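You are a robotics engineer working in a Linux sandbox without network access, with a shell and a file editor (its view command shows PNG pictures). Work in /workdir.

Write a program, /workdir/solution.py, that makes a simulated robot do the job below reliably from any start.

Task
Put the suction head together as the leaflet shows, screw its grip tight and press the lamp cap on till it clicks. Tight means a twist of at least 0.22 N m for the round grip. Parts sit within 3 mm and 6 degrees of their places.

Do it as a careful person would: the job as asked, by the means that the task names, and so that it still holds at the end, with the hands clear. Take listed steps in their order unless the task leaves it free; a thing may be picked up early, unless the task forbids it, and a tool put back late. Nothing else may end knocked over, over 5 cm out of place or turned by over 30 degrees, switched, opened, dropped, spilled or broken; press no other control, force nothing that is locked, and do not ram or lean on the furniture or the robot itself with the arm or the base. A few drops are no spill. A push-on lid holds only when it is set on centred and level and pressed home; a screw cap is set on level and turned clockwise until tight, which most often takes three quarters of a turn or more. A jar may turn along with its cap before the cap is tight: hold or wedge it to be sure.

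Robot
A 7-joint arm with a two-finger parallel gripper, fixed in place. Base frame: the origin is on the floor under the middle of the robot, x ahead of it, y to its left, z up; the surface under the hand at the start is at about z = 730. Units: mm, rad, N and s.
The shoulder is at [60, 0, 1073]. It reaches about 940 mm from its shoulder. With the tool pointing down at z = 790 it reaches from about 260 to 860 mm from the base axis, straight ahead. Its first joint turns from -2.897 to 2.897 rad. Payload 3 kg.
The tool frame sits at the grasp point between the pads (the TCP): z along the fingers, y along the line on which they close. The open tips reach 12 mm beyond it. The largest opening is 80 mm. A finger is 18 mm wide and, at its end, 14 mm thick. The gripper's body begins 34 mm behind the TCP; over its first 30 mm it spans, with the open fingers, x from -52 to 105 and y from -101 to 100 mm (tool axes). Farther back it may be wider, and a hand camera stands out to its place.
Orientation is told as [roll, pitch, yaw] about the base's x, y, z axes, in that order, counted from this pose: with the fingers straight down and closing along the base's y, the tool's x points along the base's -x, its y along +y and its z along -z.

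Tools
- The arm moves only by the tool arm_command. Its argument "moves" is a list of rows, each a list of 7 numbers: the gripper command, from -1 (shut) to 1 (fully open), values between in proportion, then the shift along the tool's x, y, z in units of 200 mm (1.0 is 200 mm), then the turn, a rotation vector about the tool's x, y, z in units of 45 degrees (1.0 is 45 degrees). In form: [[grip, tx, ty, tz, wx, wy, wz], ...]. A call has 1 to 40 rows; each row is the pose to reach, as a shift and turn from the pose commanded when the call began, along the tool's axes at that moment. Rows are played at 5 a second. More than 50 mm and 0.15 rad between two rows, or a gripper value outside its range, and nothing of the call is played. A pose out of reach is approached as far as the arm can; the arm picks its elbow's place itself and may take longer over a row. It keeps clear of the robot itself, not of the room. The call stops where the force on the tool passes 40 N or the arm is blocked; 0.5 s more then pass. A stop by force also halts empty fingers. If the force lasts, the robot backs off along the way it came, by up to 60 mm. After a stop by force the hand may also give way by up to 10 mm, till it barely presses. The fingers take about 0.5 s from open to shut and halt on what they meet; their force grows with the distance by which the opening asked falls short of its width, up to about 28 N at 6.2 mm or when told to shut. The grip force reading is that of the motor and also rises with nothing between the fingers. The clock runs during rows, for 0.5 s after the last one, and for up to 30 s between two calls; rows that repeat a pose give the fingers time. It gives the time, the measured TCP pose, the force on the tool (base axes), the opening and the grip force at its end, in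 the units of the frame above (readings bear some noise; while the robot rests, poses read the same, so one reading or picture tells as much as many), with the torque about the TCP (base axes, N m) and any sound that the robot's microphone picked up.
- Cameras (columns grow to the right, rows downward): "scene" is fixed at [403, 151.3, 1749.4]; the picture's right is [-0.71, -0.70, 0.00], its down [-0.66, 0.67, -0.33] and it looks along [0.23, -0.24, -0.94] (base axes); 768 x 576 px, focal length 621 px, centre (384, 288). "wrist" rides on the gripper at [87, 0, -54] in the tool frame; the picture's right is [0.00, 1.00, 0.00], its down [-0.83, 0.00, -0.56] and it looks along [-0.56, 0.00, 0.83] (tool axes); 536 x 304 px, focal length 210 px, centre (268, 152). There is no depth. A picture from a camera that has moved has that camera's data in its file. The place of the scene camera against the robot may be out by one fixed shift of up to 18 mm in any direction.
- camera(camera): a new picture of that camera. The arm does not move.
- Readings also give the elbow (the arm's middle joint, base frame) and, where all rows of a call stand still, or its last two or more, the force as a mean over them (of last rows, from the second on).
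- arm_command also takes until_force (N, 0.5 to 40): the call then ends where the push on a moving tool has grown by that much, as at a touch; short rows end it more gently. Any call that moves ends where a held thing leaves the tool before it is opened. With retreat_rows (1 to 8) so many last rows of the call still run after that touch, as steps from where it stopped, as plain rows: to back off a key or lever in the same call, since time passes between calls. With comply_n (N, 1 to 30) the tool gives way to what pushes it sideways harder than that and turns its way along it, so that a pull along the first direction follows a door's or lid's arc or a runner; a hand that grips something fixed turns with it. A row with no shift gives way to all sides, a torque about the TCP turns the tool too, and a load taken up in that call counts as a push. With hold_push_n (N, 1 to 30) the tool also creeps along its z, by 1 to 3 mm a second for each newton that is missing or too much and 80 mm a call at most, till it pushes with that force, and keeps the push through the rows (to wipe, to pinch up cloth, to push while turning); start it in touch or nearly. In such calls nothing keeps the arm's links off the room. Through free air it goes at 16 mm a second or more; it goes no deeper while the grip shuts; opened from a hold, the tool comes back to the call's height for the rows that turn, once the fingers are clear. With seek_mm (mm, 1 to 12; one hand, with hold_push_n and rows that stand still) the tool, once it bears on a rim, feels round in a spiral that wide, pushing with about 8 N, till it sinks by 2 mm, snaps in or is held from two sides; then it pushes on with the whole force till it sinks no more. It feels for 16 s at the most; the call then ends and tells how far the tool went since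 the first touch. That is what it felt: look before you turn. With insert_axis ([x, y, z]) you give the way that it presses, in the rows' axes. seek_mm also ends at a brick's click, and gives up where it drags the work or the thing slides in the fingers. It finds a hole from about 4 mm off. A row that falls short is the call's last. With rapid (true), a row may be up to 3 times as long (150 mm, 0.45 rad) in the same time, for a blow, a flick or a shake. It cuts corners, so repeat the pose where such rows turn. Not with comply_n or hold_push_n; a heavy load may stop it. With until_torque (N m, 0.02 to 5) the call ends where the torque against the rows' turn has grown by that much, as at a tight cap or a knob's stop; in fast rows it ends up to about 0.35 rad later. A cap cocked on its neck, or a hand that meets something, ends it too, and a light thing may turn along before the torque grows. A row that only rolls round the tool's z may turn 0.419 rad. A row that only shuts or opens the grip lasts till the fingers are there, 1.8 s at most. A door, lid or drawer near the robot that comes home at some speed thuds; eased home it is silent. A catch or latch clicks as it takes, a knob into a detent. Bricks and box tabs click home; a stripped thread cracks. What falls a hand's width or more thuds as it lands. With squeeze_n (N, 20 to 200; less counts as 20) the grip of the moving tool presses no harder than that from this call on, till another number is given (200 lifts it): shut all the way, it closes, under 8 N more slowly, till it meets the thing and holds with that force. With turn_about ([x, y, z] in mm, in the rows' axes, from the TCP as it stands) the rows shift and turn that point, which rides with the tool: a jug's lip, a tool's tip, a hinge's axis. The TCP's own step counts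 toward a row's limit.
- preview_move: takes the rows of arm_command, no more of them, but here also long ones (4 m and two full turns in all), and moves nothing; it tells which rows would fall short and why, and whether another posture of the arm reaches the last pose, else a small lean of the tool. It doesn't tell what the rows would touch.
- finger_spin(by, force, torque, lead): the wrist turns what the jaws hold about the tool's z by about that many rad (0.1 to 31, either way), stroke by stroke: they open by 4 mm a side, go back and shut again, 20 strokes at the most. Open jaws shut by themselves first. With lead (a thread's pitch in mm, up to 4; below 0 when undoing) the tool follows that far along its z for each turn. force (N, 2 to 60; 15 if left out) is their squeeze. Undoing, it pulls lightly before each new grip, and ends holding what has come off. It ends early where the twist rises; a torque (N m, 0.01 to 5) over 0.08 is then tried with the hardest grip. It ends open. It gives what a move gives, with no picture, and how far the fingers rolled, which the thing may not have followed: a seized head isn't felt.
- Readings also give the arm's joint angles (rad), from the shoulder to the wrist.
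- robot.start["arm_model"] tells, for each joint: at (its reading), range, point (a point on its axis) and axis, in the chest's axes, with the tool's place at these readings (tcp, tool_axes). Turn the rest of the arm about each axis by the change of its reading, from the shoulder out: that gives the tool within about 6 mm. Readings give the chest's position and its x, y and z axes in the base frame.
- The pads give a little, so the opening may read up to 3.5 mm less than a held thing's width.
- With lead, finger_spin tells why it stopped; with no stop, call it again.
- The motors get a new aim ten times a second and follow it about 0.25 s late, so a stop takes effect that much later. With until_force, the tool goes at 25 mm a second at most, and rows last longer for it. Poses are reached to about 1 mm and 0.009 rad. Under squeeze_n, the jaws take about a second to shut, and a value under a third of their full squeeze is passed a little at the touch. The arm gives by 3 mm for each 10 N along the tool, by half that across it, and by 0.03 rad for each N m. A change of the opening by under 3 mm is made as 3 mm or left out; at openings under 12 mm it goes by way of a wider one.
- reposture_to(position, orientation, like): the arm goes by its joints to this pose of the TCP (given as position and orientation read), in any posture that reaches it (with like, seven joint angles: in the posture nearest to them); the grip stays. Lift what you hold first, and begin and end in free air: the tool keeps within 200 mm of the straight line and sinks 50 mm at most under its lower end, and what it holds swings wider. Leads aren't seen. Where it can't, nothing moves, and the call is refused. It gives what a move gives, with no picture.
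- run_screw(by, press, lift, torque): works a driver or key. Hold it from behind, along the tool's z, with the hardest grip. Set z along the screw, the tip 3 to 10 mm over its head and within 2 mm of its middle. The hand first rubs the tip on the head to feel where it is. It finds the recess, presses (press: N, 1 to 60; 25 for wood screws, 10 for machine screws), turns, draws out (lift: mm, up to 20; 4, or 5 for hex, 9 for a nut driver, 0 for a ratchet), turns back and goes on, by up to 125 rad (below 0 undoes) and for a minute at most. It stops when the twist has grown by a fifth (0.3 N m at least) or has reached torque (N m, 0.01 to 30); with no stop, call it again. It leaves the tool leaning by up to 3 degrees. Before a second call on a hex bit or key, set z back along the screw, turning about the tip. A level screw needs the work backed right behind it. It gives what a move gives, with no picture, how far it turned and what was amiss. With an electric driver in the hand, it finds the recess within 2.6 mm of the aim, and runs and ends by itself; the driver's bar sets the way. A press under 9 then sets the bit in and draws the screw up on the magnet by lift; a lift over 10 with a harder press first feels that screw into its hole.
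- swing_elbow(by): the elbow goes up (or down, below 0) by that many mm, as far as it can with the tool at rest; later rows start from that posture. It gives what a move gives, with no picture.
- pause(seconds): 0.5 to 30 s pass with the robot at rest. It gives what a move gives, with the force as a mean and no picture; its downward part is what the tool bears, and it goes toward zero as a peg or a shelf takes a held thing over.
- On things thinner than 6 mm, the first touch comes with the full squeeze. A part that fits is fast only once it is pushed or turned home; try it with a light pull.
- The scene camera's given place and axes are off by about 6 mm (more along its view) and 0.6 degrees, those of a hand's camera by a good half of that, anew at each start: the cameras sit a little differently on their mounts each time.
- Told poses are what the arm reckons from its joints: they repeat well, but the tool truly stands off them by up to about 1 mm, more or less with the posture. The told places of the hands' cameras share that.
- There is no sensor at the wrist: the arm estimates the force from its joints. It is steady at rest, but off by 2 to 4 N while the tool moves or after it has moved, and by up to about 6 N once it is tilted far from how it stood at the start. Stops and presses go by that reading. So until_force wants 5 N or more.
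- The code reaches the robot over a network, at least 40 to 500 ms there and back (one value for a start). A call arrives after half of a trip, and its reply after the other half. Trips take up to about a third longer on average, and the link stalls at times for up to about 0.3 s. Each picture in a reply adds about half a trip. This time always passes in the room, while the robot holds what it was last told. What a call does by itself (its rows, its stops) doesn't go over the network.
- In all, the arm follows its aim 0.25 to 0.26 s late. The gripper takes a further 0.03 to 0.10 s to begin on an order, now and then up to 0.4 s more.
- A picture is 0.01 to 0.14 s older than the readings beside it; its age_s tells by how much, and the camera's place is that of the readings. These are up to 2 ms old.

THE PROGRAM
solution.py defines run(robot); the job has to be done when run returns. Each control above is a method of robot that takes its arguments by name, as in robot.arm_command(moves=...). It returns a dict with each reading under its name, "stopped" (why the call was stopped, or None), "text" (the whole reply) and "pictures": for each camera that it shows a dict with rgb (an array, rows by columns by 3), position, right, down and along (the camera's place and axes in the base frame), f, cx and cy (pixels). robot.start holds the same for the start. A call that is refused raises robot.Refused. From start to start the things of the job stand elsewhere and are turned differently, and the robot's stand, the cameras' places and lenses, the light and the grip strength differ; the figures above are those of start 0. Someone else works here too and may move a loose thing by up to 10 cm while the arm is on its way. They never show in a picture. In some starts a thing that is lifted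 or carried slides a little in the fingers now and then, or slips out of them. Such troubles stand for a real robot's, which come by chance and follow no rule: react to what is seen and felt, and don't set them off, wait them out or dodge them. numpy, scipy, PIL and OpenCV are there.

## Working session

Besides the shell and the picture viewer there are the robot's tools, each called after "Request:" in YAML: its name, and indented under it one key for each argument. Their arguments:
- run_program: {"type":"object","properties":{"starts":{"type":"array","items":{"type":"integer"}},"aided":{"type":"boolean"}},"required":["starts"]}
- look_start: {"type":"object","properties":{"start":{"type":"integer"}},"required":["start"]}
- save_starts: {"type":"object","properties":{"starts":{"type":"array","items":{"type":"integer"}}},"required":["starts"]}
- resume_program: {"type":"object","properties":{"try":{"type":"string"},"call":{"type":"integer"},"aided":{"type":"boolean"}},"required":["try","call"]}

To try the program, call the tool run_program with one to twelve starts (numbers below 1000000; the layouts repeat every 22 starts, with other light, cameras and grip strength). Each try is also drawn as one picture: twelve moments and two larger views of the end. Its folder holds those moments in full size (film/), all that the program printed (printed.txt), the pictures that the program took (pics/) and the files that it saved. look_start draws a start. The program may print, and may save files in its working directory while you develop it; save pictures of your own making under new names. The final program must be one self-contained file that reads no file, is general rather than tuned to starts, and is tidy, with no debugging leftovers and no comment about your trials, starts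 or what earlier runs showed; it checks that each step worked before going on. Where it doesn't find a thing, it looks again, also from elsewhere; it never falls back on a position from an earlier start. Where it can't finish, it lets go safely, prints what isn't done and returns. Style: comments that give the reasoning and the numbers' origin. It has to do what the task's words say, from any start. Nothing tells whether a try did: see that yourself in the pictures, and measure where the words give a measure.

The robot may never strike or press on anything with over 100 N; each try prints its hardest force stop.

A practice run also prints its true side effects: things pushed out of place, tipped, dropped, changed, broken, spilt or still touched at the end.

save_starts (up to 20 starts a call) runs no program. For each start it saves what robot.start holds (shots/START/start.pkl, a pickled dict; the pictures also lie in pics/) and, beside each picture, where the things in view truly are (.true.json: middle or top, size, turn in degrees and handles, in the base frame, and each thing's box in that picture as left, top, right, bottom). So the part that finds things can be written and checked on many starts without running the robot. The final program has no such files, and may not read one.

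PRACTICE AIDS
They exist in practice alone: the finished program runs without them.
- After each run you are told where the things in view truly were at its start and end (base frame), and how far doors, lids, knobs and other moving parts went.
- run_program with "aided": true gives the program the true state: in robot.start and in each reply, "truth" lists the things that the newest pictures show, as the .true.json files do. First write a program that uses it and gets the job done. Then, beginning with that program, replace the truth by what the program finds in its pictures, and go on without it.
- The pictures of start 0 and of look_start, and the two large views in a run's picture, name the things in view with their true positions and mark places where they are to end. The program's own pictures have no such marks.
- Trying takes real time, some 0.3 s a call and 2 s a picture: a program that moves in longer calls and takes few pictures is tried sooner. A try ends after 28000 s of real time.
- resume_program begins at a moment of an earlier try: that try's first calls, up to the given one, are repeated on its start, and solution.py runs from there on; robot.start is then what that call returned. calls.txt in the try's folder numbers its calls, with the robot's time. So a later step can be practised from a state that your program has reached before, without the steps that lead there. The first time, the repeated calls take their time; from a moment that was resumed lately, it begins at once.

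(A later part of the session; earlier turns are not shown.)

```bash
cd /workdir; cat src/20_arm.py src/60_plan.py
```

```text
# ----------------------------------------------------------------------------------------------
# The arm
# ----------------------------------------------------------------------------------------------

class Trouble(Exception):
    """A step did not work out; the text says what was seen or felt."""


class Arm:
    """Moves to absolute poses, by rows that count from the pose last commanded."""

    ROW_MM, ROW_RAD = 46.0, 0.135               # a little under a row's limits of 50 mm, 0.15 rad
    FULL = 80.0                                 # the largest opening
    ASTRAY = 'the arm fell short'

    def __init__(self, robot):
        self.robot = robot
        self.sounds = ''                        # all that was heard since this was last cleared
        self.read(robot.start)
        self.aim, self.opening = self.pose.copy(), self.FULL

    def read(self, reply):
        self.reply = reply
        turn = Rotation.from_euler('xyz', reply['orientation']).as_matrix() @ FINGERS_DOWN
        self.pose = pose(reply['position'], turn)
        self.force = np.array(reply['force'], float)
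        self.width, self.joints = reply['grip_width'], reply['joint angles']
        self.sounds += ''.join(line for line in reply['text'].splitlines() if line.startswith('heard'))
        dbg('   heard', reply.get('heard')) if 'heard' in reply['text'] else None
        dbg('   STOP', dbg_text(reply)[:250], self.pose[:3, 3], self.force) if reply['stopped'] and 'asked' not in reply['stopped'] and 'mean' not in reply['text'] else None
        return reply

    def path(self, start, goals, step):
        """Poses one row apart through all goals; each corner is repeated so it is not cut."""
        out, (tip1, yaw1) = [], split_turn(start, self.joints[6])
        for goal in goals:
            (tip0, yaw0), (tip1, yaw1) = (tip1, yaw1), split_turn(goal)
            if abs(azimuth(goal[:3, 3]) - azimuth(start[:3, 3])) < 0.1 and abs(wrap(yaw1 - yaw0)) < 0.3:
                yaw1 = yaw0 + wrap(yaw1 - yaw0)             # on the way up or down, the wrist is not unwound
            shift = goal[:3, 3] - start[:3, 3]
            count = int(np.ceil(max(norm(shift) / step, 1e-6,
                                    np.hypot(norm(tip1 - tip0), yaw1 - yaw0) / self.ROW_RAD)))
            for k in np.arange(1, count + 1) / count:
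                turn = rotation(tip0 + k * (tip1 - tip0)) @ tool_turn(yaw0 + k * (yaw1 - yaw0))
                out.append(pose(start[:3, 3] + k * shift, turn))
            out.append(goal)
            start = goal
        return out

    def rows(self, poses):
        grip, turn, out = 2 * np.clip(self.opening, 0, self.FULL) / self.FULL - 1, np.zeros(3), []
        for step in inverse(self.aim) @ np.array(poses):
            short = rotvec(step)                # past half a turn, the long way round carries on
            turn = min(short, short - 2 * np.pi * unit(short), key=lambda way: norm(way - turn))
            out.append([float(v) for v in (grip, *step[:3, 3] / 200, *turn / rad(45))])
        return out

    def play(self, poses, **options):
        """Plays the poses; returns why the arm stopped short, or None."""
        while poses:
            # A call has 40 rows at most, and a rotation vector is unambiguous under half a turn.
            turned = [norm(rotvec(inverse(self.aim) @ p)) > 2.8 for p in poses[:40]]
            count = turned.index(True) if any(turned) else len(turned)
            reply = self.read(self.robot.arm_command(moves=self.rows(poses[:count]), **options))
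            start, self.aim, poses = self.aim, poses[count - 1], poses[count:]
            miss = inverse(self.aim) @ self.pose
            if "lies on the row's line" in reply['text']:
                line = unit((self.aim - start)[:3, 3])
                self.aim = shifted(self.aim, line * (line @ (self.pose - self.aim)[:3, 3]))
                return reply['stopped']
            short = norm(miss[:3, 3]) > 5 or norm(rotvec(miss)) > 0.04
            if reply['stopped'] or short or 'commanded pose is now' in reply['text']:
                self.aim = self.pose.copy()     # the robot then counts from where it stands
                return reply['stopped'] or self.ASTRAY
        return None

    def move(self, *goals, step=ROW_MM, **options):
        return self.play(self.path(self.aim, goals, step), **options)

    def go(self, *goals, step=ROW_MM):
        """A move through free air, which has to arrive."""
        stopped = self.move(*goals, step=step)
        if stopped == self.ASTRAY and norm((goals[-1] - self.pose)[:3, 3]) < 15:
            stopped = self.move(goals[-1], step=step)       # after a push, the aim was not quite known
        if stopped:
            raise Trouble(stopped)

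    def reaches(self, *goals):
        """Asks the robot whether it can get through these poses from where it stands."""
        poses = self.path(self.aim, goals, step=150)
        stride = len(poses) // 20 + 1
        reply = self.robot.preview_move(moves=self.rows(poses[::-stride][::-1]))
        dbg('   preview', reply['text'][:200]) if reply.get('would fall short') else None
        return not reply.get('would fall short')

    def arrive(self, goal):
        """Moves there as exactly as the motors can: their aim goes in steps of 0.8 mm and 0.009 rad."""
        for _ in range(4):
            self.go(goal)
            miss = inverse(goal) @ self.pose
            if np.abs(miss[:3, 3]).max() < 0.45 and np.abs(rotvec(miss)).max() < 0.0065:
                break
            # Part of the miss is that rounding, so only part of it is put down to the aim.
            self.aim = goal @ pose(0.65 * miss[:3, 3], rotation(0.65 * rotvec(miss)))

    def slide(self, by, **options):
        return self.move(shifted(self.aim, by), **options)

    def sink(self, depth):
        """Goes down till something is met; returns how much of the depth is left.

        The force reading drifts by up to 6 N in motion, so a touch counts when it is felt twice.
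        """
        end, left = self.aim[2, 3] - depth, np.inf
        while True:
            stopped = self.move(at_height(self.aim, end), until_force=7)
            before, left = left, self.pose[2, 3] - end
            if not stopped or left < 4 or left > before - 1.5:
                return left

    def seek(self, push):
        """Feels round for the way in, and then presses down with that force."""
        down = [float(v) for v in -self.aim[2, :3]]
        self.play([self.aim] * 3, hold_push_n=push, seek_mm=3, insert_axis=down)
        self.aim = self.pose.copy()

    def spin(self, **options):
        """Turns what the jaws hold, stroke by stroke; returns why that stopped, or None."""
        stopped = self.read(self.robot.finger_spin(**options))['stopped']
        self.aim, self.opening = self.pose.copy(), self.width
        return stopped

    def raise_elbow(self):
        """From the hub, brings the elbow straight up, in steps that keep the tool near its place.

        With the upper arm upright, the first and third joints can be turned against each other
        without a sweep. The arm only tells these postures apart a little farther out.
        """
        upright = posture(self.pose) + self.joints[2] * np.array([-1, 0, 1, 0, 0, 0, 0])
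        steps = [(self.pose, like) for like in np.linspace(self.joints, upright, int(abs(self.joints[1]) / 0.35 + 1.7))]
        outer = shifted(self.pose, 90 * outward(self.pose))
        for tool, like in steps[1:] + [(outer, posture(outer))]:
            self.read(self.robot.reposture_to(position=tool[:3, 3].tolist(), like=like.tolist(),
                                              orientation=self.reply['orientation']))
            dbg('   reposture', self.joints)
            self.aim = self.pose.copy()

    def set_jaws(self, opening, **options):
        self.opening = opening
        return self.play([self.aim] * 2, **options)

    def picture(self, camera):
        self.read(self.robot.pause(seconds=0.5))        # after a move the tool creeps on by up to 1 mm
        return self.robot.camera(camera=camera)['pictures'][camera]


# ----------------------------------------------------------------------------------------------
# Planning: where the hand can take a part and set it down without touching anything else
# ----------------------------------------------------------------------------------------------

Grasp = collections.namedtuple('Grasp', 'cost in_part width')     # the tool's pose in the part's frame
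ELBOW_ROOM = 280.0                              # things this near a part may be in the arm's way
RELEASE = 9.0                                   # the jaws open by this much to let go


class Room:
    """Everything that is in the hand's way."""

    def __init__(self, bench, things):
        self.bench = bench
        points = np.vstack([bench.rim, *[apply(thing.frame, thing.shape.crust) for thing in things]])
        self.points = points[np.argsort(points[:, 2])]
        self.heights = self.points[:, 2].copy()

    def gap(self, tool, opening):
        """The least distance from the hand to a thing, up to 15; above the board 1 mm counts as 5."""
        shape = hand(round(opening))
        corners = apply(tool, shape.corners)
        corner = corners[corners[:, 2] < BOARD_Z + 5]
        floors = np.where(self.bench.beyond_board(corner) < 2, 0, TABLE_Z - BOARD_Z)
        gap = min(15, 5 * (corner[:, 2] - floors - self.bench.frame[2, 3]).min(initial=3))
        # The points are sorted by height, and those well under the hand need no test.
        local = apply(inverse(tool), self.points[np.searchsorted(self.heights, corners[:, 2].min() - 15):])
        x, y, z = local.T.copy()
        for solids in shape.solids[:8], shape.solids[8:12], shape.solids[12:]:
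            low, high = np.min([s.low for s in solids], 0) - gap, np.max([s.high for s in solids], 0) + gap
            near = local[(x > low[0]) & (x < high[0]) & (y > low[1]) & (y < high[1]) & (z > low[2]) & (z < high[2])]
            if len(near) and gap > 0:
                gap = min(gap, *(solid.distance(near).min() for solid in solids))
        if gap > 0 and tool[2, 2] > -0.95:      # an upright hand holds the wrist high
            wrist = Thing(WRIST, wrist_pose(tool))
            high = self.points[np.searchsorted(self.heights, wrist.bottom - 25):]
            # The elbow's place is only roughly known, and so is the wrist's: 10 mm allow for that.
            gap = min(gap, wrist.distance(high).min(initial=wrist.bottom - BOARD_Z) - 10)
        return gap


def in_the_way(tool, width, things):
    """Those of the things that come too near the wrist, or the hand as it opens round that width."""
    limbs = (Thing(hand(min(width + RELEASE, Arm.FULL)), tool), 4), (Thing(WRIST, wrist_pose(tool)), 14)
    return [thing for thing in things
            if any(limb.distance(apply(thing.frame, thing.shape.crust)).min() < least for limb, least in limbs)]


def awkwardness(tool):
    """A cost for the hand's attitude: upright, with the joints far from their limits, is best."""
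    tip, yaw = split_turn(tool)
    twist = abs(yaw - azimuth(tool[:3, 3]) - rad(30))
    return 3 * norm(tip) + 8 * abs(tool[2, 1]) + 0.3 * twist + 15 * max(0, strain(tool) - 0.8)


@functools.lru_cache(maxsize=None)
def ways_to_hold(hold, pitch):
    """A list of (cost, place on the hold's line, where on the pad that place lies)."""
    low, high = hold.span
    line, out = np.arange(low, high, 0.5), []
    best = high - 7 if hold.axes[1] == 'z' else 0           # the top of a part, or else its middle
    lengthwise = abs(np.sin(pitch)) < 0.45
    spots = [(x, 0, 0) for x in (0, -5, 5)] if lengthwise else [(0, 0, z) for z in (0, 4, 7, 9, 10.5, 13, 15, 16.5)]
    for spot, place in itertools.product(spots, np.arange(high + 4.5, low - 5, -max(2, (high - low) / 30))):
        x, z = spot[0] + (line - place) * np.sin(pitch), spot[2] - (line - place) * np.cos(pitch)
        touch = 0.5 * ((np.abs(x) < PAD_HALF) & (z > PAD_BACK) & (z < PAD_TIP)).sum()
        if touch >= 5:                                      # a shorter line of touch lets it swivel
            out.append((50 / touch + abs(best - place) / 15 + abs(spot[0]), place, spot))
    return out


def grasps(part):
    """Yields the grasps of a part as it stands or lies, with the hand at most 52 degrees off upright."""
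    up = part.frame[2, :3]
    # Any turn will do for a round part; the first has the jaws level.
    turns = np.arctan2(up[1], up[0]) + rad(np.arange(0, 360, 15)) if part.shape.round else (0, np.pi)
    for hold, turn, pitch in itertools.product(HOLDS[part.kind], turns, rad(np.arange(-180, 180, 7.5))):
        y, z = (np.eye(3)['xyz'.index(name)] for name in hold.axes)
        axes = np.stack([cross(y, z), y, z], 1)
        axes = about(2, turn) @ axes if part.shape.round else axes @ about(2, turn)
        tool = axes @ tool_turn(0, pitch)
        if up @ tool[:, 2] < -np.cos(rad(53)) and abs(up @ tool[:, 1]) < np.sin(rad(26)):
            extra = 3 * angle_between(tool[:, 2], -UP) + 4 * (hold is not HOLDS[part.kind][0])
            highest = max(end * up @ axes[:, 2] for end in hold.span)
            for cost, place, spot in ways_to_hold(hold, pitch):
                if place * up @ axes[:, 2] > highest - 22:  # farther down, the palm is only more in the way
                    yield Grasp(cost + extra, pose(hold.through + place * axes[:, 2] - tool @ spot, tool), hold.width)


def spins(kind):
    """The turns about its own axis that leave a part as good as it was."""
    count = 24 if SHAPES[kind].round else 1 if kind == 'cover' else 2
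    return [pose(turn=about(2, 2 * np.pi * k / count)) for k in range(count)]


def set_downs(kind, place, in_part, width, room):
    """The clear poses of the tool that put a held part at a place, as (cost, tool), best first."""
    tools = [tool for tool in (place @ spin @ in_part for spin in spins(kind)) if within_reach(tool)]
    gaps = [room.gap(tool, width + RELEASE) for tool in tools]
    rated = [(awkwardness(tool) + 4 / gap, tool) for tool, gap in zip(tools, gaps) if gap > 1.4]
    return sorted(rated, key=lambda item: item[0])


def turns_to_go(shape, up):
    """How often a part with this direction up has to be turned over till it stands upright.

    The hand can turn it by a quarter at a time, and only about the line of closing. So a bar that
    lies on its side has to be stood on its end first, just as one that is upside down.
    """
    return 2 if abs(up[1]) > 0.7 and not shape.round else round(angle_between(up, UP) / rad(90))


def tipping_angle(shape, up):
    """How far a shape that rests with this direction up can be leaned, any way, and still fall back."""
    corners = (shape.corners - shape.middle) @ rotation(swing(up, UP)).T
    height = -corners[:, 2].min()
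    foot = corners[corners[:, 2] < 3 - height]
    return np.arctan2(min((foot @ about(2, rad(turn))[0]).max() for turn in range(0, 360, 45)), height)


@functools.lru_cache(maxsize=None)
def landing(shape, up):
    """For a part let go with this direction up: its turns to go and its share of the tipping angle."""
    up = unit(np.array(up))
    rest = shape.resting_up(up)
    return turns_to_go(shape, rest), angle_between(up, rest) / max(tipping_angle(shape, rest), 1e-6)


def rest_tilts(held):
    """The hand's tilts at which a held part can be left on the board, as (turns to go, cost, tilt).

    A part that is let go leaning by about half its tipping angle falls back on its foot, which
    spares the hand a tilt that would bring its camera down on the board.
    """
    # A panel tips at 5 degrees, so the steps are counted from where the part's sides are plumb.
    side = min(held.frame[:3, :3].T, key=lambda axis: abs(axis[1]))
    tilts = rad(np.arange(-50, 50, 2.5) + np.degrees(np.arctan2(side[0], -side[2])) % 2.5)
    ups = np.stack([np.sin(tilts), 0 * tilts, -np.cos(tilts)], 1)       # in the tool frame
    part, tips, palm = ((corners @ ups.T).min(0) for corners in
                        (apply(held.frame, held.shape.corners), fingers(0).corners, PALM.corners))
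    clear = (tips > part + 0.9) & (palm > part + 5)
    landings = [landing(held.shape, tuple(up)) for up in (ups[clear] @ held.frame[:3, :3]).round(2).tolist()]
    return sorted((turns, 8 * share + 3 * abs(tilt), tilt)
                  for (turns, share), tilt in zip(landings, tilts[clear]) if share < 0.55)


def free_spots(room, shunned):
    """Places on the board that are in easy reach, the most open first; those near the shunned last."""
    grid = [[u, v, 0] for u in range(-380, 381, 20) for v in range(-100, 141, 20)]
    spots = apply(room.bench.frame, grid)
    clearances = cKDTree(room.points[:, :2]).query(spots[:, :2])[0]
    costs = np.abs(norm((spots - SHOULDER)[:, :2], axis=1) - 520) / 6 - np.minimum(clearances, 110)
    costs += sum(100 * (norm(spots - part.middle, axis=1) < ELBOW_ROOM) for part in shunned)
    out = []
    for n in np.argsort(costs):
        if clearances[n] > 35 and all(norm(spots[n] - other) > 70 for other in out):
            out.append(spots[n])
    return out


def best_grasps(part, room, onward):
    """Yields (grasp, opening) for clear grasps in reach, best first.

    onward gives the cost of setting the part down from a grasp, or None if that can't be done.
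    Costs only grow as the slower tests are made, so a heap gives the best one early.
    """
    own = Room(room.bench, [part])
    heap = [(grasp.cost, n, 0, grasp, 0) for n, grasp in enumerate(grasps(part))]
    heapq.heapify(heap)
    while heap:
        cost, n, tests, grasp, opening = heapq.heappop(heap)
        tool, extra = part.frame @ grasp.in_part, None
        if tests == 0:
            extra = awkwardness(tool) if within_reach(tool) else None
        elif tests == 1:
            extra = onward(grasp)
        elif tests == 2:
            for spare in (18, 9):               # a narrow opening fits between close neighbours
                opening = min(grasp.width + spare, Arm.FULL)
                gap = min(room.gap(tool, opening), 3 * own.gap(tool, opening))
                if gap > 0.5 + spare / 6:
                    extra = 12 / gap - 12 / 15 + (18 - spare) / 18
                    break
        else:
            yield grasp, opening
        if extra is not None:
            heapq.heappush(heap, (cost + extra, n, tests + 1, grasp, opening))


def drags(part, room):
    """Yields first and last poses of the shut tips to draw a part into the open, best first."""
    points, normals, _, _ = part.shape.skin(6)
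    points = apply(part.frame, points[normals @ part.frame[2, :3] > 0.8])
    points = points[np.argsort(norm(points - part.middle, axis=1))[::len(points) // 5 + 1]]
    flat, options = cKDTree(room.points[room.heights > part.bottom + 20, :2]), []
    for way, length in itertools.product(rad(np.arange(0, 360, 20)), (30, 60)):
        shift = length * about(2, way)[:, 0]
        gaps = [part.at(shifted(part.frame, k * shift + 2 * UP)).distance(room.points).min()
                for k in np.arange(0, 1.1, 0.1)]
        end = part.middle + shift
        if min(gaps) > min(gaps[0], 3) - 0.5 and gaps[-1] > 3:
            far = max(norm((end - SHOULDER)[:2]) - 650, 0)
            options.append((far - min(flat.query(end[:2])[0], 130), shift))
    for (_, shift), point in itertools.product(sorted(options, key=lambda option: option[0]), points):
        tools = [pose(turn=tool_turn(rad(yaw), rad(tilt))) for yaw in range(0, 360, 15) for tilt in (0, -20, -40)]
        # The lowest edge of the tips bears on the point.
        tools = [shifted(tool, point - apply(tool, [PAD_HALF * np.sign(-tool[2, 0].round(2)), 0, PAD_TIP]))
                 for tool in tools]
        for tool in sorted(tools, key=awkwardness):
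            path = [shifted(tool, k * shift) for k in (0, 0.33, 0.67, 1)]
            if all(within_reach(stop) and room.gap(stop, 0) > 3 for stop in path):
                yield path[0], path[-1]
```

```bash
cd /workdir; cat src/10_base.py src/40_fit.py src/95_dev.py
```

```text
import collections
import contextlib
import functools
import heapq
import itertools

import cv2
import numpy as np
from scipy.spatial import cKDTree
from scipy.spatial.transform import Rotation


# ----------------------------------------------------------------------------------------------
# Poses are 4 x 4 matrices in the base frame; lengths are in mm.
# ----------------------------------------------------------------------------------------------

UP = np.array([0.0, 0.0, 1.0])
FINGERS_DOWN = np.diag([-1.0, 1.0, -1.0])      # the tool's axes at orientation [0, 0, 0]
SHOULDER = np.array([60.0, 0.0, 1073.0])
UPPER_ARM, FOREARM = 327.0, 393.0               # from joint to joint, in the arm's model
RANDOM = np.random.default_rng(0)
rad = np.radians
norm = np.linalg.norm


def pose(place=(0, 0, 0), turn=None):
    out = np.eye(4)
    out[:3, 3] = place
    if turn is not None:
        out[:3, :3] = turn
    return out


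def rotation(vector):
    return Rotation.from_rotvec(vector).as_matrix()


def rotvec(matrix):
    return Rotation.from_matrix(matrix[..., :3, :3]).as_rotvec()


def about(axis, angle):
    """The turn by an angle about axis 0, 1 or 2."""
    return rotation(np.eye(3)[axis] * angle)


def inverse(frame):
    return pose(-frame[:3, :3].T @ frame[:3, 3], frame[:3, :3].T)


def apply(frame, points):
    return np.asarray(points, float) @ frame[:3, :3].T + frame[:3, 3]


def shifted(frame, by):
    return pose(frame[:3, 3] + by, frame[:3, :3])


def at_height(frame, z):
    return pose([*frame[:2, 3], z], frame[:3, :3])


def unit(vectors):
    return vectors / np.maximum(norm(vectors, axis=-1, keepdims=True), 1e-9)


def cross(a, b):
    return np.array([a[1] * b[2] - a[2] * b[1], a[2] * b[0] - a[0] * b[2], a[0] * b[1] - a[1] * b[0]])


def angle_between(a, b):
    return float(np.arccos(np.clip(unit(a) @ unit(b), -1, 1)))


def swing(a, b):
    """The shortest turn that takes direction a to direction b, as a rotation vector."""
    axis = cross(a, b)
    if norm(axis) < 1e-6 and np.dot(a, b) < 0:
        axis = np.cross(a, np.eye(3)[np.argmin(np.abs(a))])
    return unit(axis) * angle_between(a, b)


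def heading(frame):
    return float(np.arctan2(frame[1, 0], frame[0, 0]))


def lean(frame):
    return angle_between(frame[:3, 2], UP)


def level(frame):
    """The same pose with its z axis swung upright."""
    return pose(frame[:3, 3], rotation(swing(frame[:3, 2], UP)) @ frame[:3, :3])


def wrap(angle):
    return (angle + np.pi) % (2 * np.pi) - np.pi


def tool_turn(yaw, tilt=0.0):
    """Fingers down, turned by yaw; a positive tilt raises the camera's side of the hand."""
    return about(2, yaw) @ FINGERS_DOWN @ about(1, tilt)


def azimuth(place):
    return float(np.arctan2(place[1], place[0] - SHOULDER[0]))


def outward(tool):
    return unit((tool[:3, 3] - SHOULDER) * [1, 1, 0])


def split_turn(tool, last_joint=rad(-45)):
    """A tool's turn as (swing from straight down, yaw).

    The yaw is counted round the one that this angle of the last joint gives, by default the middle
    of its range: blending two such yaws never winds past a stop.
    """
    tip = swing(-UP, tool[:3, 2])
    flat = rotation(-tip) @ tool[:3, :3] @ FINGERS_DOWN
    middle = azimuth(tool[:3, 3]) - last_joint
    return tip, middle + wrap(heading(flat) - middle)


def corner_angle(a, b, opposite):
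    """The angle between two sides of a triangle."""
    return np.arccos(np.clip((a * a + b * b - opposite * opposite) / (2 * a * b), -1, 1))


def wrist_pose(tool):
    """The wrist's centre with the elbow straight up: x runs along the forearm, z along the hinge.

    From the arm's model: the forearm's axis dips 12 degrees more than its span, and the wrist's
    centre lies 207 mm behind the TCP and 88 mm off the tool's axis.
    """
    z, flange = tool[:3, 2], tool[:3, 3] - 207 * tool[:3, 2] - SHOULDER
    along = flange
    for _ in range(4):                          # which way that 88 mm points depends on the forearm
        wrist = flange - 88 * unit(along - (along @ z) * z)
        slope = np.arcsin(wrist[2] / norm(wrist)) - corner_angle(FOREARM, norm(wrist), UPPER_ARM) - rad(12)
        along = np.cos(slope) * unit(wrist * [1, 1, 0]) + np.sin(slope) * UP
    hinge = unit(cross(along, z))
    return pose(wrist + SHOULDER, np.array([along, cross(hinge, along), hinge]).T)


def posture(tool):
    """The joints' angles for a pose, with the elbow straight up.

    The upper arm's axis lies 0.255 rad off its span, and the arm is straight with joint 4 at 0.467.
    """
    def turn(a, b, axis):
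        return np.arctan2(cross(a, b) @ axis, a @ b)

    along, _, hinge, centre = wrist_pose(tool)[:3].T
    span, z = centre - SHOULDER, tool[:3, 2]
    return np.array([azimuth(centre), angle_between(span, UP) - corner_angle(UPPER_ARM, norm(span), FOREARM) - 0.255,
                     0, np.pi + 0.467 - corner_angle(UPPER_ARM, FOREARM, norm(span)),
                     turn(unit(cross(UP, span)), hinge, along), angle_between(along, z),
                     wrap(turn(hinge, tool[:3, 1], z) + rad(45)) - rad(45)])


def strain(tool):
    """How near a pose is to the arm's limits; over 1, it is not tried.

    The elbow has to stay bent, and the last joint ends 164 degrees from its middle. Where the
    tool comes in line with the forearm, the joints on either side of the hinge whirl round.
    """
    elbow, roll, bend, twist = posture(tool)[3:]
    return max((2.2 - elbow) / 1.5, abs(roll) / rad(100), (rad(50) - bend) / rad(38), abs(twist + rad(45)) / rad(158))


def hub(towards, height):
    """The pose with the fingers down and the upper arm upright; the elbow is then 82 mm out and 316 up."""
    radius = 82 + np.sqrt(FOREARM ** 2 - (SHOULDER[2] + 316 - height - 207) ** 2) + 88
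    return at_height(pose(SHOULDER + radius * about(2, towards)[:, 0], tool_turn(towards + rad(45))), height)


def climb(tool, height):
    """The way up to a height: straight, but for drawing in where the arm would be stretched out."""
    least, stops = min(posture(tool)[3], 0.9), [tool]
    for z in np.linspace(tool[2, 3], max(height, tool[2, 3]), 5)[1:]:
        stop = at_height(stops[-1], z)
        while posture(stop)[3] < least:
            stop = shifted(stop, -2 * outward(stop))
        stops.append(stop)
    return stops[1:] if norm((stops[-1] - tool)[:2]) > 1 else stops[-1:]


def within_reach(tool):
    return strain(tool) < 1


# ----------------------------------------------------------------------------------------------
# Pictures, and the exact fit of a shape to their edges
# ----------------------------------------------------------------------------------------------

class View:
    """A picture with its camera's pose, whose axes point right, down and along the view."""

    def __init__(self, picture, frame, hand=None, gain=1.0):
        self.frame = frame
        self.focal = picture['f']
        self.centre = np.array([picture['cx'], picture['cy']]) - 0.5
        self.image = cv2.GaussianBlur((picture['rgb'] * gain).astype(np.float32), (0, 0), 0.7)
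        self.size = np.array(self.image.shape[1::-1])
        self.hand = hand                        # the fingers, which show in the hand camera

    def colours(self):
        return colour_scores(self.image)

    @property
    def eye(self):
        return self.frame[:3, 3]

    def project(self, points):
        local = (points - self.eye) @ self.frame[:3, :3]
        return self.centre + self.focal * local[..., :2] / np.maximum(local[..., 2:], 1.0)

    def rays(self, pixels):
        flat = (pixels - self.centre) / self.focal
        return np.concatenate([flat, np.ones_like(flat[..., :1])], -1) @ self.frame[:3, :3].T

    def shows(self, pixels, border=0):
        return ((pixels >= border) & (pixels <= self.size - 1 - border)).all(-1)

    def sample(self, pixels):
        if not len(pixels):
            return np.zeros(pixels.shape[:2] + (3,))
        pixels = pixels.astype(np.float32)
        return cv2.remap(self.image, pixels[..., 0], pixels[..., 1], cv2.INTER_CUBIC,
                         borderMode=cv2.BORDER_REPLICATE)

    def sees(self, points, things):
        """Which points are in the picture, and neither behind a thing nor behind the fingers."""
        seen = self.shows(self.project(points), 3)
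        seen[seen] = ~hidden(self.eye, points[seen], [*things, self.hand] if self.hand else things)
        return seen

    def shows_well(self, thing, others):
        corners = apply(thing.frame, thing.shape.corners)
        return norm(thing.middle - self.eye) < 330 and self.sees(corners, others).mean() > 0.75


class Edges:
    """The picture's nearest clear edges at some pixels, looked for across the given directions."""

    def __init__(self, view, pixels, along, search):
        self.along, self.across = along, along[:, ::-1] * [1, -1]
        # The change of colour over one pixel, in quarter-pixel steps across each edge.
        steps = np.arange(-search - 0.75, search + 0.76, 0.25)
        line = pixels[:, None] + steps[:, None] * self.across[:, None]
        colours = sum(view.sample(line + k * along[:, None]) for k in (-1, 0, 1)) / 3
        change, steps = norm(colours[:, 4:] - colours[:, :-4], axis=2), steps[3:-3]
        left, here, right = change[:, :-2], change[:, 1:-1], change[:, 2:]
        peaks = here * ((here >= left) & (here > right))
        pick = np.arange(len(pixels)), (np.sqrt(peaks) * np.exp(-(steps / search) ** 2)).argmax(1)
        bend = np.minimum(left[pick] - 2 * here[pick] + right[pick], -1e-6)
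        between = np.clip((left[pick] - right[pick]) / bend / 2, -0.5, 0.5)
        self.offset, self.strength, self.profile = steps[pick[1]] + 0.25 * between, peaks[pick], here
        self.pixels = pixels + self.offset[:, None] * self.across

    def weights(self, scale):
        """Faint edges (grain gives up to 3 grey levels a pixel) and far ones count for little."""
        return np.clip((self.strength - 2.5) / 5, 0, 1) / (1 + (self.offset / scale) ** 2) ** 2


class EdgeMatch(Edges):
    """The edges of a thing in one view, or only its rims (those that run across the picture)."""

    def __init__(self, view, thing, others, search, rims=False):
        depth = max(norm(thing.middle - view.eye), 60)
        gap = max(2.5 * depth / view.focal, thing.shape.reach / 40)
        points, tangents = thing.shape.edges(apply(inverse(thing.frame), view.eye), gap)
        points, tangents = apply(thing.frame, points), tangents @ thing.frame[:3, :3].T
        pixels = view.project(points)
        along = view.project(points + 0.1 * tangents) - pixels
        keep = view.sees(points, others) & (norm(along, axis=1) > 0.02 * view.focal / depth)
        if rims:
            keep &= np.abs(unit(along)[:, 0]) > 0.45
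        super().__init__(view, pixels[keep], unit(along[keep]), search)
        self.points = points[keep]
        # How far an edge moves across itself in the picture for each mm that its point moves.
        local = (self.points - view.eye) @ view.frame[:3, :3]
        inward = -(self.across * local[:, :2]).sum(1, keepdims=True) / local[:, 2:]
        self.slope = np.hstack([self.across, inward]) * view.focal / local[:, 2:] @ view.frame[:3, :3].T

    def rows(self, pivot):
        """The offsets' change with a shift of the thing and with its turn about the pivot."""
        return np.hstack([self.slope, np.cross(self.points - pivot, self.slope)])


class Landmarks:
    """The clear edges of a held part. It rides with the camera, so they stay put unless it slides.

    The sides of a round part are left out: they mirror the room, and a slide hardly moves them.
    """

    def __init__(self, view, part):
        match = EdgeMatch(view, part, [], 1.5, rims=part.shape.round)
        clear = match.weights(1.5) > 0.5
        self.pixels, self.along = match.pixels[clear], match.along[clear]

    def persist(self, view):
        """Some fade against a new background, but a swivel takes all those far from the pads."""
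        if len(self.pixels) < 6:
            return False
        kept = Edges(view, self.pixels, self.along, 1.5).weights(1.0) > 0.3
        rows = self.pixels[:, 1]
        upper, rims = rows < (rows.min() + rows.max()) / 2, np.abs(self.along[:, 0]) > 0.45
        shares = [kept[group].mean() for group in (upper, ~upper, upper & rims, ~upper & rims) if group.sum() > 5]
        dbg('   marks', kept.mean(), shares, len(kept))
        return kept.mean() > 0.5 and min(shares, default=1) > 0.2


def nudged(frame, steps, pivot):
    """The frame after a shift and a turn about the pivot (six numbers), or after each of many."""
    turns = rotation(steps[..., 3:])
    out = np.tile(np.eye(4), steps.shape[:-1] + (1, 1))
    out[..., :3, :3] = turns @ frame[:3, :3]
    out[..., :3, 3] = pivot + turns @ (frame[:3, 3] - pivot) + steps[..., :3]
    return out


def best_of(score, spread, rounds, count):
    """Random search for six numbers round zero, narrowing on the best eighth of each round."""
    centre = np.zeros(6)
    for _ in range(rounds):
        tries = centre + spread * RANDOM.normal(size=(count, 6)) * (np.arange(count) > 0)[:, None]
        best = tries[np.argsort(-score(tries))[:count // 8]]
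        centre, spread = best.mean(0), 0.3 * spread + 0.7 * best.std(0)
    return centre


def fit_edges(thing, views, others, slack, axes=np.eye(3), pivot=None, wide=0, rims=False):
    """Moves a thing onto its edges in the views.

    slack: how far it may plausibly be from where it is now, as three shifts (mm) along the
    axes and three turns (degrees) about them, through the pivot. Zero holds it fast.
    wide: first search so many pixels for the pose that has most edges, not the nearest ones.
    """
    pivot = thing.middle if pivot is None else pivot
    basis = np.kron(np.eye(2), axes) * np.r_[slack[:3], rad(slack[3:])]
    moved, amount = thing, np.zeros(6)
    for search in [wide, wide] * bool(wide) + [2.5, 2, 1.5, 1.5]:
        matches = [EdgeMatch(view, moved, others, search, rims) for view in views]
        rows = np.vstack([m.rows(pivot + (basis @ amount)[:3]) for m in matches]) @ basis
        if search == wide:
            profiles = np.sqrt(np.minimum(np.vstack([m.profile for m in matches]), 20))

            def score(tries):
                at = (4 * (tries @ rows.T + search) + 0.5).clip(0, 8 * search).astype(int)
                return profiles[np.arange(len(rows)), at].sum(1) - ((amount + tries) ** 2).sum(1)

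            amount = amount + best_of(score, 1.0, rounds=7, count=400)
        else:
            offsets = np.concatenate([m.offset for m in matches])
            weighted = rows.T * np.concatenate([m.weights(0.7 * search) for m in matches])
            amount = amount + np.linalg.solve(weighted @ rows + np.eye(6), weighted @ offsets - amount)
        moved = thing.at(nudged(thing.frame, basis @ amount, pivot))
    return moved


def edge_support(thing, views, others, rims=False):
    """For each edge point that should show, from 0 to 1: whether the pictures have it there."""
    return np.concatenate([EdgeMatch(view, thing, others, 1.5, rims).weights(1.2) for view in views])


def agreement(thing, views, others, rims=False):
    """The share of its edges that the pictures have: 0.55 to 0.9 when right, about 0.2 by chance."""
    support = edge_support(thing, views, others, rims)
    return support.sum() / (len(support) + 3)


import time, traceback, os, pickle
_D = dict(job=None, t0=time.time(), n=0, views=[], snaps={})
def _fmt(a):
    if isinstance(a, Thing):
        return f'{a.kind}@{np.round(a.middle, 1).tolist()}/{np.degrees(lean(a.frame)):.0f}'
    if isinstance(a, np.ndarray) and a.shape == (4, 4):
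        return f'{np.round(a[:3, 3], 2).tolist()}r{np.round(np.degrees(rotvec(level(a) if 0 else a)), 1).tolist()}'
    if isinstance(a, (np.ndarray, list, tuple)):
        try: return str(np.round(np.array(a, float), 2).tolist()).replace(' ', '')
        except Exception: return str(a)
    if isinstance(a, (float, np.floating)): return f'{a:.2f}'
    return str(a)
def dbg(*a):
    j = _D['job']
    with open('log.txt' if j else '/tmp/log.txt', 'a') as f:
        f.write(f"{j.arm.reply['t'] if j else 0:.0f} " + ' '.join(_fmt(x).replace(', ', ',') for x in a) + '\n')
def dbg_change(a, b, tool):
    A, B = inverse(tool) @ a.frame, inverse(tool) @ b.frame
    return _fmt((B - A)[:3, 3]) + 'r' + _fmt(np.degrees(rotvec(B @ inverse(A))).round(1))
def dbg_grasp(j, part, grasp, opening):
    tool = part.frame @ grasp.in_part
    dbg(' grasp', part, 'pitch', round(np.degrees(angle_between(grasp.in_part[:3, 2], -UP))), 'at', grasp.in_part[:3, 3].round(1), 'w', grasp.width, opening, 'yaw', round(np.degrees(split_turn(tool)[1])), 'tilt', round(np.degrees(norm(split_turn(tool)[0]))), 'gap', j.room(part).gap(tool, opening), 'strain', strain(tool))
def dbg_text(r):
    skip = ('t:', 'position', 'orientation', 'force', 'ft_torque', 'grip_width', 'grasp_force', 'joint', 'elbow', 'chest')
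    return ' | '.join(l for l in r['text'].split('\n') if not l.startswith(skip))
def dbg_record(picture):
    j = _D['job']
    pack = lambda ts: [(t.kind, t.frame.copy()) for t in ts]
    _D['views'].append(dict(t=j.arm.reply['t'], tool=j.arm.pose.copy(), width=j.arm.width, mount=j.mount, gain=j.gain, things=pack(j.things()), held=pack(j.carried()), key=picture['position']))
class _Counter:
    def __init__(s, robot): s._r, s.n = robot, 0
    def __getattr__(s, k):
        a = getattr(s._r, k)
        if k in ('start', 'Refused'): return a
        def call(**kw):
            s.n += 1
            return a(**kw)
        return call
def dbg_snapshot(j):
    pack = lambda ts: [(t.kind, t.frame.copy()) for t in ts]
    n = j.arm.robot.n + _D.get('n0', 0)
    dbg('  call', n)
    _D['snaps'][n] = dict(mount=j.mount, gain=j.gain, bench=j.bench.frame, fixtures=pack(j.bench.fixtures + j.bench.leaflet), chassis=j.chassis.frame.copy(), loose=pack(j.loose),
        built={STEPS.index(s): t.frame.copy() for s, t in j.built.items()}, held=pack([j.held] if j.held else []), aim=j.arm.aim.copy(), opening=j.arm.opening, reply={k: v for k, v in j.arm.reply.items() if k not in ('pictures', 'truth')}, last=j.last_left)
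def dbg_restore(j, s):
    shapes = dict({n: v[0] for n, v in FIXTURES.items()}, leaflet=LEAFLET[0], foot=WEDGE, wedge=WEDGE, **SHAPES)
    un = lambda l: [Thing(shapes[k], f, k) for k, f in l]
    j.mount, j.gain, j.bench, j.chassis = s['mount'], s['gain'], Bench(s['bench']), Thing(SHAPES['chassis'], s['chassis'], 'chassis')
    j.bench.fixtures, j.loose, j.held, j.last_left = un(s['fixtures']), un(s['loose']), (un(s['held']) + [None])[0], s['last']
    j.bench.fixtures, j.bench.leaflet = j.bench.fixtures[:3], j.bench.fixtures[3:]; j.done = [STEPS[n] for n in s['built']]
    j.built = {STEPS[n]: Thing(SHAPES[STEPS[n].kind], f, STEPS[n].kind) for n, f in s['built'].items()}
    j.arm.aim, j.arm.opening = s['aim'], s['opening']
def dbg_drop(j, when):
    key = (j.held.kind, when)
    if key in DROP:
        h = DROP.pop(key); dbg('DEV DROP', key)
        if when == 'lift': j.arm.slide(h * UP)
        else: j.arm.slide(np.array(h, float))
        j.arm.set_jaws(j.arm.width + 6); j.arm.set_jaws(0)
ONLY = None; RESUME = None; DROP = {}; PLANS = {}
SIDES = dict(
    under=lambda s, u: 2 if abs(u[1]) > 0.7 and not s.round else round(angle_between(u, -UP) / rad(90)),
    flat=lambda s, u: 0 if abs(u[2]) < .7 and (s.round or abs(u[0]) > .7) else 1,
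    side=lambda s, u: 0 if abs(u[1]) > .7 else 1 if abs(u[0]) > .7 else 2)
def dbg_lay(job, kind, how):
    global turns_to_go
    dbg('DEV LAY', kind, how)
    if how == 'drag':
        job.drag(job.locate(kind, 0)); job.locate(kind, 0); return
    old, turns_to_go = turns_to_go, SIDES[how]; landing.cache_clear(); step = Step('none', 0, 0, 0)
    try:
        for _ in range(6):
            part = job.locate(kind, 0)
            if turns_to_go(part.shape, part.frame[2, :3]) == 0: break
            if job.pick(step, part): job.put_down(functools.partial(job.gets_on, step))
    except Trouble as e:
        dbg('DEV TROUBLE', e); job.empty_hand()
    finally:
        turns_to_go = old; landing.cache_clear(); job.tried = []
def dbg_start(job):
    _D['job'] = job
    job.arm.robot = _Counter(job.arm.robot)
    cam = job.arm.robot.start['pictures']['scene']['position'] if not RESUME else [0, 0, 0]
    plan = next((p for k, p in PLANS.items() if norm(np.subtract(k, cam)) < 0.3), {})
    only = plan.get('only', ONLY); DROP.update(plan.get('drop', {}))
    if only: STEPS[:] = [s for s in STEPS if s.kind in only]
    assemble = job.assemble
    def prepared():
        for kind, how in plan.get('lay', []): dbg_lay(job, kind, how)
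        assemble()
    job.assemble = prepared
    if RESUME:
        _D['n0'] = RESUME[0]; dbg_restore(job, RESUME[1]); job.set_up = lambda: None
def dbg_views(tag, views, things, others):
    for v in views:
        if not things or not _D['job']: continue
        im = cv2.resize(np.clip(v.image * 1.4, 0, 255).astype(np.uint8)[..., ::-1], None, fx=2, fy=2, interpolation=cv2.INTER_CUBIC)
        for t in things:
            m = EdgeMatch(v, t, [o for o in others if o is not t and norm(o.middle - t.middle) > 3], 1.5)
            for u, w in zip(v.project(m.points), m.weights(1.2)):
                cv2.circle(im, (int((u[0] + .5) * 2), int((u[1] + .5) * 2)), 1, (0, 255, 255) if w > .3 else (0, 0, 255), -1)
        im = np.ascontiguousarray(im[::-1, ::-1]); _D['n'] += 1
        name = f"o{_D['n']:03d}_{tag}_{things[-1].kind}"
        cv2.putText(im, f"{name} t={_D['job'].arm.reply['t']:.0f}", (300, 590), 0, .8, (255, 255, 0), 2)
        cv2.imwrite(name + '.jpg', im, [1, 88])
_run = run
def run(robot):
    if RESUME and 'position' not in robot.start: robot.start.update(RESUME[1]['reply'])
    try:
        _run(robot)
    except Exception:
        dbg('CRASH', traceback.format_exc()); print(traceback.format_exc()[-100:])
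    pickle.dump(_D['snaps'], open('snaps.pkl', 'wb'))
    pickle.dump(_D['views'], open('views.pkl', 'wb'))
    dbg('END real', time.time() - _D['t0'], 'todo', len(_D['job'].todo()))
```

```bash
cd /workdir; cat dev/load.py dev/sum.sh dev/lg.sh dev/ed.py dev/build.sh; sh dev/sum.sh 023 140 | tail -80
```

```text
import glob as _g
for f in sorted(_g.glob('/workdir/src/[0-9]*.py'))+['/workdir/dev/common.py']: exec(compile(open(f).read(),f,'exec'))
# usage: sum.sh RUNPREFIX
for d in /workdir/runs/$1*; do echo "== $(basename $d): $(tail -1 $d/log.txt)"; grep -E "TROUBLE|CRASH|Error|SLID|STOP|gone|put down|SEEK|DEV" $d/log.txt | grep -v "STOP.*left the tool" | cut -c1-${2:-130}; done
# usage: lg.sh RUN from to [width]
awk -v a=$2 -v b=$3 '$1>=a && $1<=b' /workdir/runs/$1/log.txt | grep -v -E " inspect | chassis | marks | call |touched down|  width| held " | cut -c1-${4:-140}
def sub(f,a,b,n=1):
    f='/workdir/src/'+f; s=open(f).read(); assert a in s,(f,a); open(f,'w').write(s.replace(a,b) if n==0 else s.replace(a,b,n))
def between(f,a,b,new):
    f='/workdir/src/'+f; s=open(f).read(); i=s.index(a); j=s.index(b,i) if b else len(s); open(f,'w').write(s[:i]+new+s[j:])
cd /workdir; cat src/[0-9]*.py > solution.py; python3 -c "import ast;ast.parse(open('solution.py').read())"; python3 -m pyflakes solution.py 2>/dev/null | head
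862  put down cell@[582.0,340.2,753.4]/102 yaw 90.00 tilt 24.89
956  put down cell@[601.5,260.0,770.6]/0 yaw 90.00 tilt 37.69
1134   held [0.26,0.0,0.02]r[0.0,-0.0,0.0] 0.32 slid [-0.34,0.0,4.32]r[0.0,-0.1,-0.0] 0.68 0.05 SLID
1197   lowered left -0.66 off [-1.12,0.76] [0.8,-1.3,0.6] SEEK
== 023_start59: 1435 END real 2803.55 todo 0
567   held [-0.47,-0.04,-0.02]r[0.0,-0.0,0.0] 0.42 slid [-0.07,0.0,-0.83]r[0.0,0.3,0.0] 0.70 -0.04 SLID
571  put down cell@[600.9,259.8,746.7]/90 yaw 90.00 tilt 7.19
659 TROUBLE cell stopped in row 4: the held thing left the tool; the commanded pose is 
755  put down cell@[600.9,259.8,770.5]/0 yaw 90.00 tilt 44.62
800 TROUBLE cell stopped in row 7: the held thing left the tool; the commanded pose is 
881  put down cell@[600.9,259.8,746.8]/90 yaw 90.00 tilt 7.62
948  put down cell@[600.9,259.8,770.5]/0 yaw 90.00 tilt 37.69
1416   lowered left -0.38 off [0.3,-0.19] [0.2,1.3,0.2] SEEK
== 023_start60: 1300 END real 2668.34 todo 0
232  put down motor@[578.9,269.0,766.7]/0 yaw 60.00 tilt 7.43
626  put down cell@[598.5,309.2,748.1]/90 yaw 90.00 tilt 0.11
718  put down cell@[598.5,309.2,771.8]/0 yaw 90.00 tilt 37.70
814  put down bar@[598.5,309.2,745.8]/0 yaw 90.00 tilt 7.58
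1058   lowered left 4.81 off [-0.67,-0.02] [-1.9,-0.7,0.9] SEEK
1212   held [-0.41,0.0,-0.02]r[0.0,-0.0,0.0] 0.28 slid [1.15,0.0,-1.9]r[-0.0,0.2,0.0] 0.54 0.11 SLID
1215  put down cap@[598.5,309.2,745.7]/0 yaw 60.00 tilt 0.16
1280   lowered left 0.02 off [-1.14,-0.71] [0.7,-1.2,1.3] SEEK
== 023_start61: 1264 END real 2334.54 todo 0
364  put down filter@[311.0,607.2,765.3]/0 yaw 90.00 tilt 30.01
1240   lowered left -0.41 off [0.32,-0.58] [-1.6,-0.4,-0.1] SEEK
== 023_start62: 1375 END real 2640.53 todo 0
241  put down panel@[589.5,-79.2,780.5]/0 yaw 30.00 tilt 7.49
307  put down panel@[589.7,0.8,780.5]/0 yaw 30.00 tilt 29.74
355  put down motor@[650.3,360.7,765.5]/0 yaw 90.00 tilt 37.47
745  put down cell@[650.3,360.7,746.8]/90 yaw 60.00 tilt 7.81
814   held [-0.04,-0.04,-0.01]r[0.0,-0.0,-0.0] 0.37 slid [-0.66,0.0,1.07]r[0.0,-4.4,-0.0] 0.69 0.00 SLID
817  put down cell@[650.3,360.7,770.9]/2 yaw 90.00 tilt 45.71
== 023_start63: 1609 END real 2953.01 todo 0
285 TROUBLE motor the motor does not sit in the jaws as it should
290  put down motor@[580.0,270.0,766.4]/0 yaw 60.00 tilt 0.11
537   held [0.47,0.04,0.03]r[-0.0,-0.0,0.0] 0.52 slid [0.39,0.0,-0.21]r[-0.0,-1.2,-0.0] 0.62 0.00 SLID
728  put down cell@[600.0,210.1,771.9]/3 yaw 210.00 tilt 42.31
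801  put down cell@[579.9,290.0,754.3]/102 yaw 90.00 tilt 24.77
897  put down cell@[600.0,210.1,771.5]/0 yaw 90.00 tilt 37.64
1016  put down cell@[600.0,210.1,771.5]/0 yaw 90.00 tilt 30.16
== 023_start64: 1683 END real 3358.20 todo 0
242  put down panel@[579.1,290.8,780.0]/0 yaw 60.00 tilt 0.10
310  put down filter@[578.9,390.8,765.0]/0 yaw 30.00 tilt 0.11
354  put down motor@[539.3,230.7,752.1]/90 yaw -60.00 tilt 30.29
450  put down motor@[678.9,391.1,752.1]/90 yaw 60.00 tilt 7.48
464 TROUBLE motor stopped in row 14: the held thing left the tool; the commanded pose is
556  put down motor@[678.9,391.1,752.1]/90 yaw 150.00 tilt 0.27
591 TROUBLE motor stopped in row 13: the held thing left the tool; the commanded pose is
678 TROUBLE motor stopped in row 5: the held thing left the tool; the commanded pose is 
770  put down motor@[678.9,391.1,752.1]/90 yaw 150.00 tilt 0.02
854   held [0.61,-0.0,0.01]r[0.0,0.0,-0.0] 0.42 slid [2.13,0.0,-1.23]r[0.0,-0.5,-0.0] 0.72 0.01 SLID
858  put down motor@[539.3,230.7,767.8]/15 yaw 90.00 tilt 29.54
== 023_start65: 952 END real 1873.86 todo 9
458   lowered left 36.12 off [-0.57,3.46] [-0.7,1.1,6.9] SEEK
463   held [-0.62,0.03,-0.04]r[-0.0,-0.0,-0.0] 0.46 slid [-4.99,0.0,0.81]r[-0.0,-3.3,0.0] 0.62 -0.01 SLID
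491   lowered left 35.37 off [1.54,-0.7] [4.3,1.0,6.8] SEEK
496   held [-0.05,0.0,0.01]r[0.0,0.0,-0.0] 0.35 slid [2.07,0.0,0.08]r[0.0,2.8,0.0] 0.64 -0.01 SLID
524   lowered left 34.68 off [-2.99,3.07] [-1.1,0.9,6.6] SEEK
526 TROUBLE filter the filter does not go in
528  put down filter@[603.2,241.0,764.7]/0 yaw 60.00 tilt 0.48
860  put down cell@[603.5,261.0,746.1]/90 yaw 90.00 tilt 15.14
897    STOP stops so far: 1,the hardest at 40 N | stopped in row 19: the force on the tool passed its limit at 40 N (the readings are from a
897 TROUBLE cell stopped in row 19: the force on the tool passed its limit at 40 N (the
904  put down cell@[603.5,261.0,746.1]/90 yaw 60.00 tilt 15.14
910    STOP stops so far: 2,the hardest at 40 N | stopped in row 10: the force on the tool passed its limit at 40 N (the readings are from a
910 TROUBLE cell stopped in row 10: the force on the tool passed its limit at 40 N (the
912  put down cell@[603.5,261.0,746.1]/90 yaw 60.00 tilt 15.14
916    STOP stops so far: 3,the hardest at 40 N | stopped in row 4: the force on the tool passed its limit at 40 N (the readings are from af
916 TROUBLE cell stopped in row 4: the force on the tool passed its limit at 40 N (the 
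919  put down cell@[603.5,261.0,746.1]/90 yaw 60.00 tilt 15.14
923    STOP stops so far: 4,the hardest at 40 N | stopped in row 4: the force on the tool passed its limit at 40 N (the readings are from af
923 TROUBLE cell stopped in row 4: the force on the tool passed its limit at 40 N (the 
926  put down cell@[603.5,261.0,746.1]/90 yaw 60.00 tilt 15.14
931    STOP stops so far: 5,the hardest at 40 N | stopped in row 8: the force on the tool passed its limit at 40 N (the readings are from af
931 TROUBLE cell stopped in row 8: the force on the tool passed its limit at 40 N (the 
933  put down cell@[603.5,261.0,746.1]/90 yaw 60.00 tilt 15.14
938    STOP stops so far: 6,the hardest at 40 N | stopped in row 4: the force on the tool passed its limit at 40 N (the readings are from af
938 TROUBLE cell stopped in row 4: the force on the tool passed its limit at 40 N (the 
940  put down cell@[603.5,261.0,746.1]/90 yaw 60.00 tilt 15.14
945    STOP stops so far: 7,the hardest at 40 N | stopped in row 8: the force on the tool passed its limit at 40 N (the readings are from af
```

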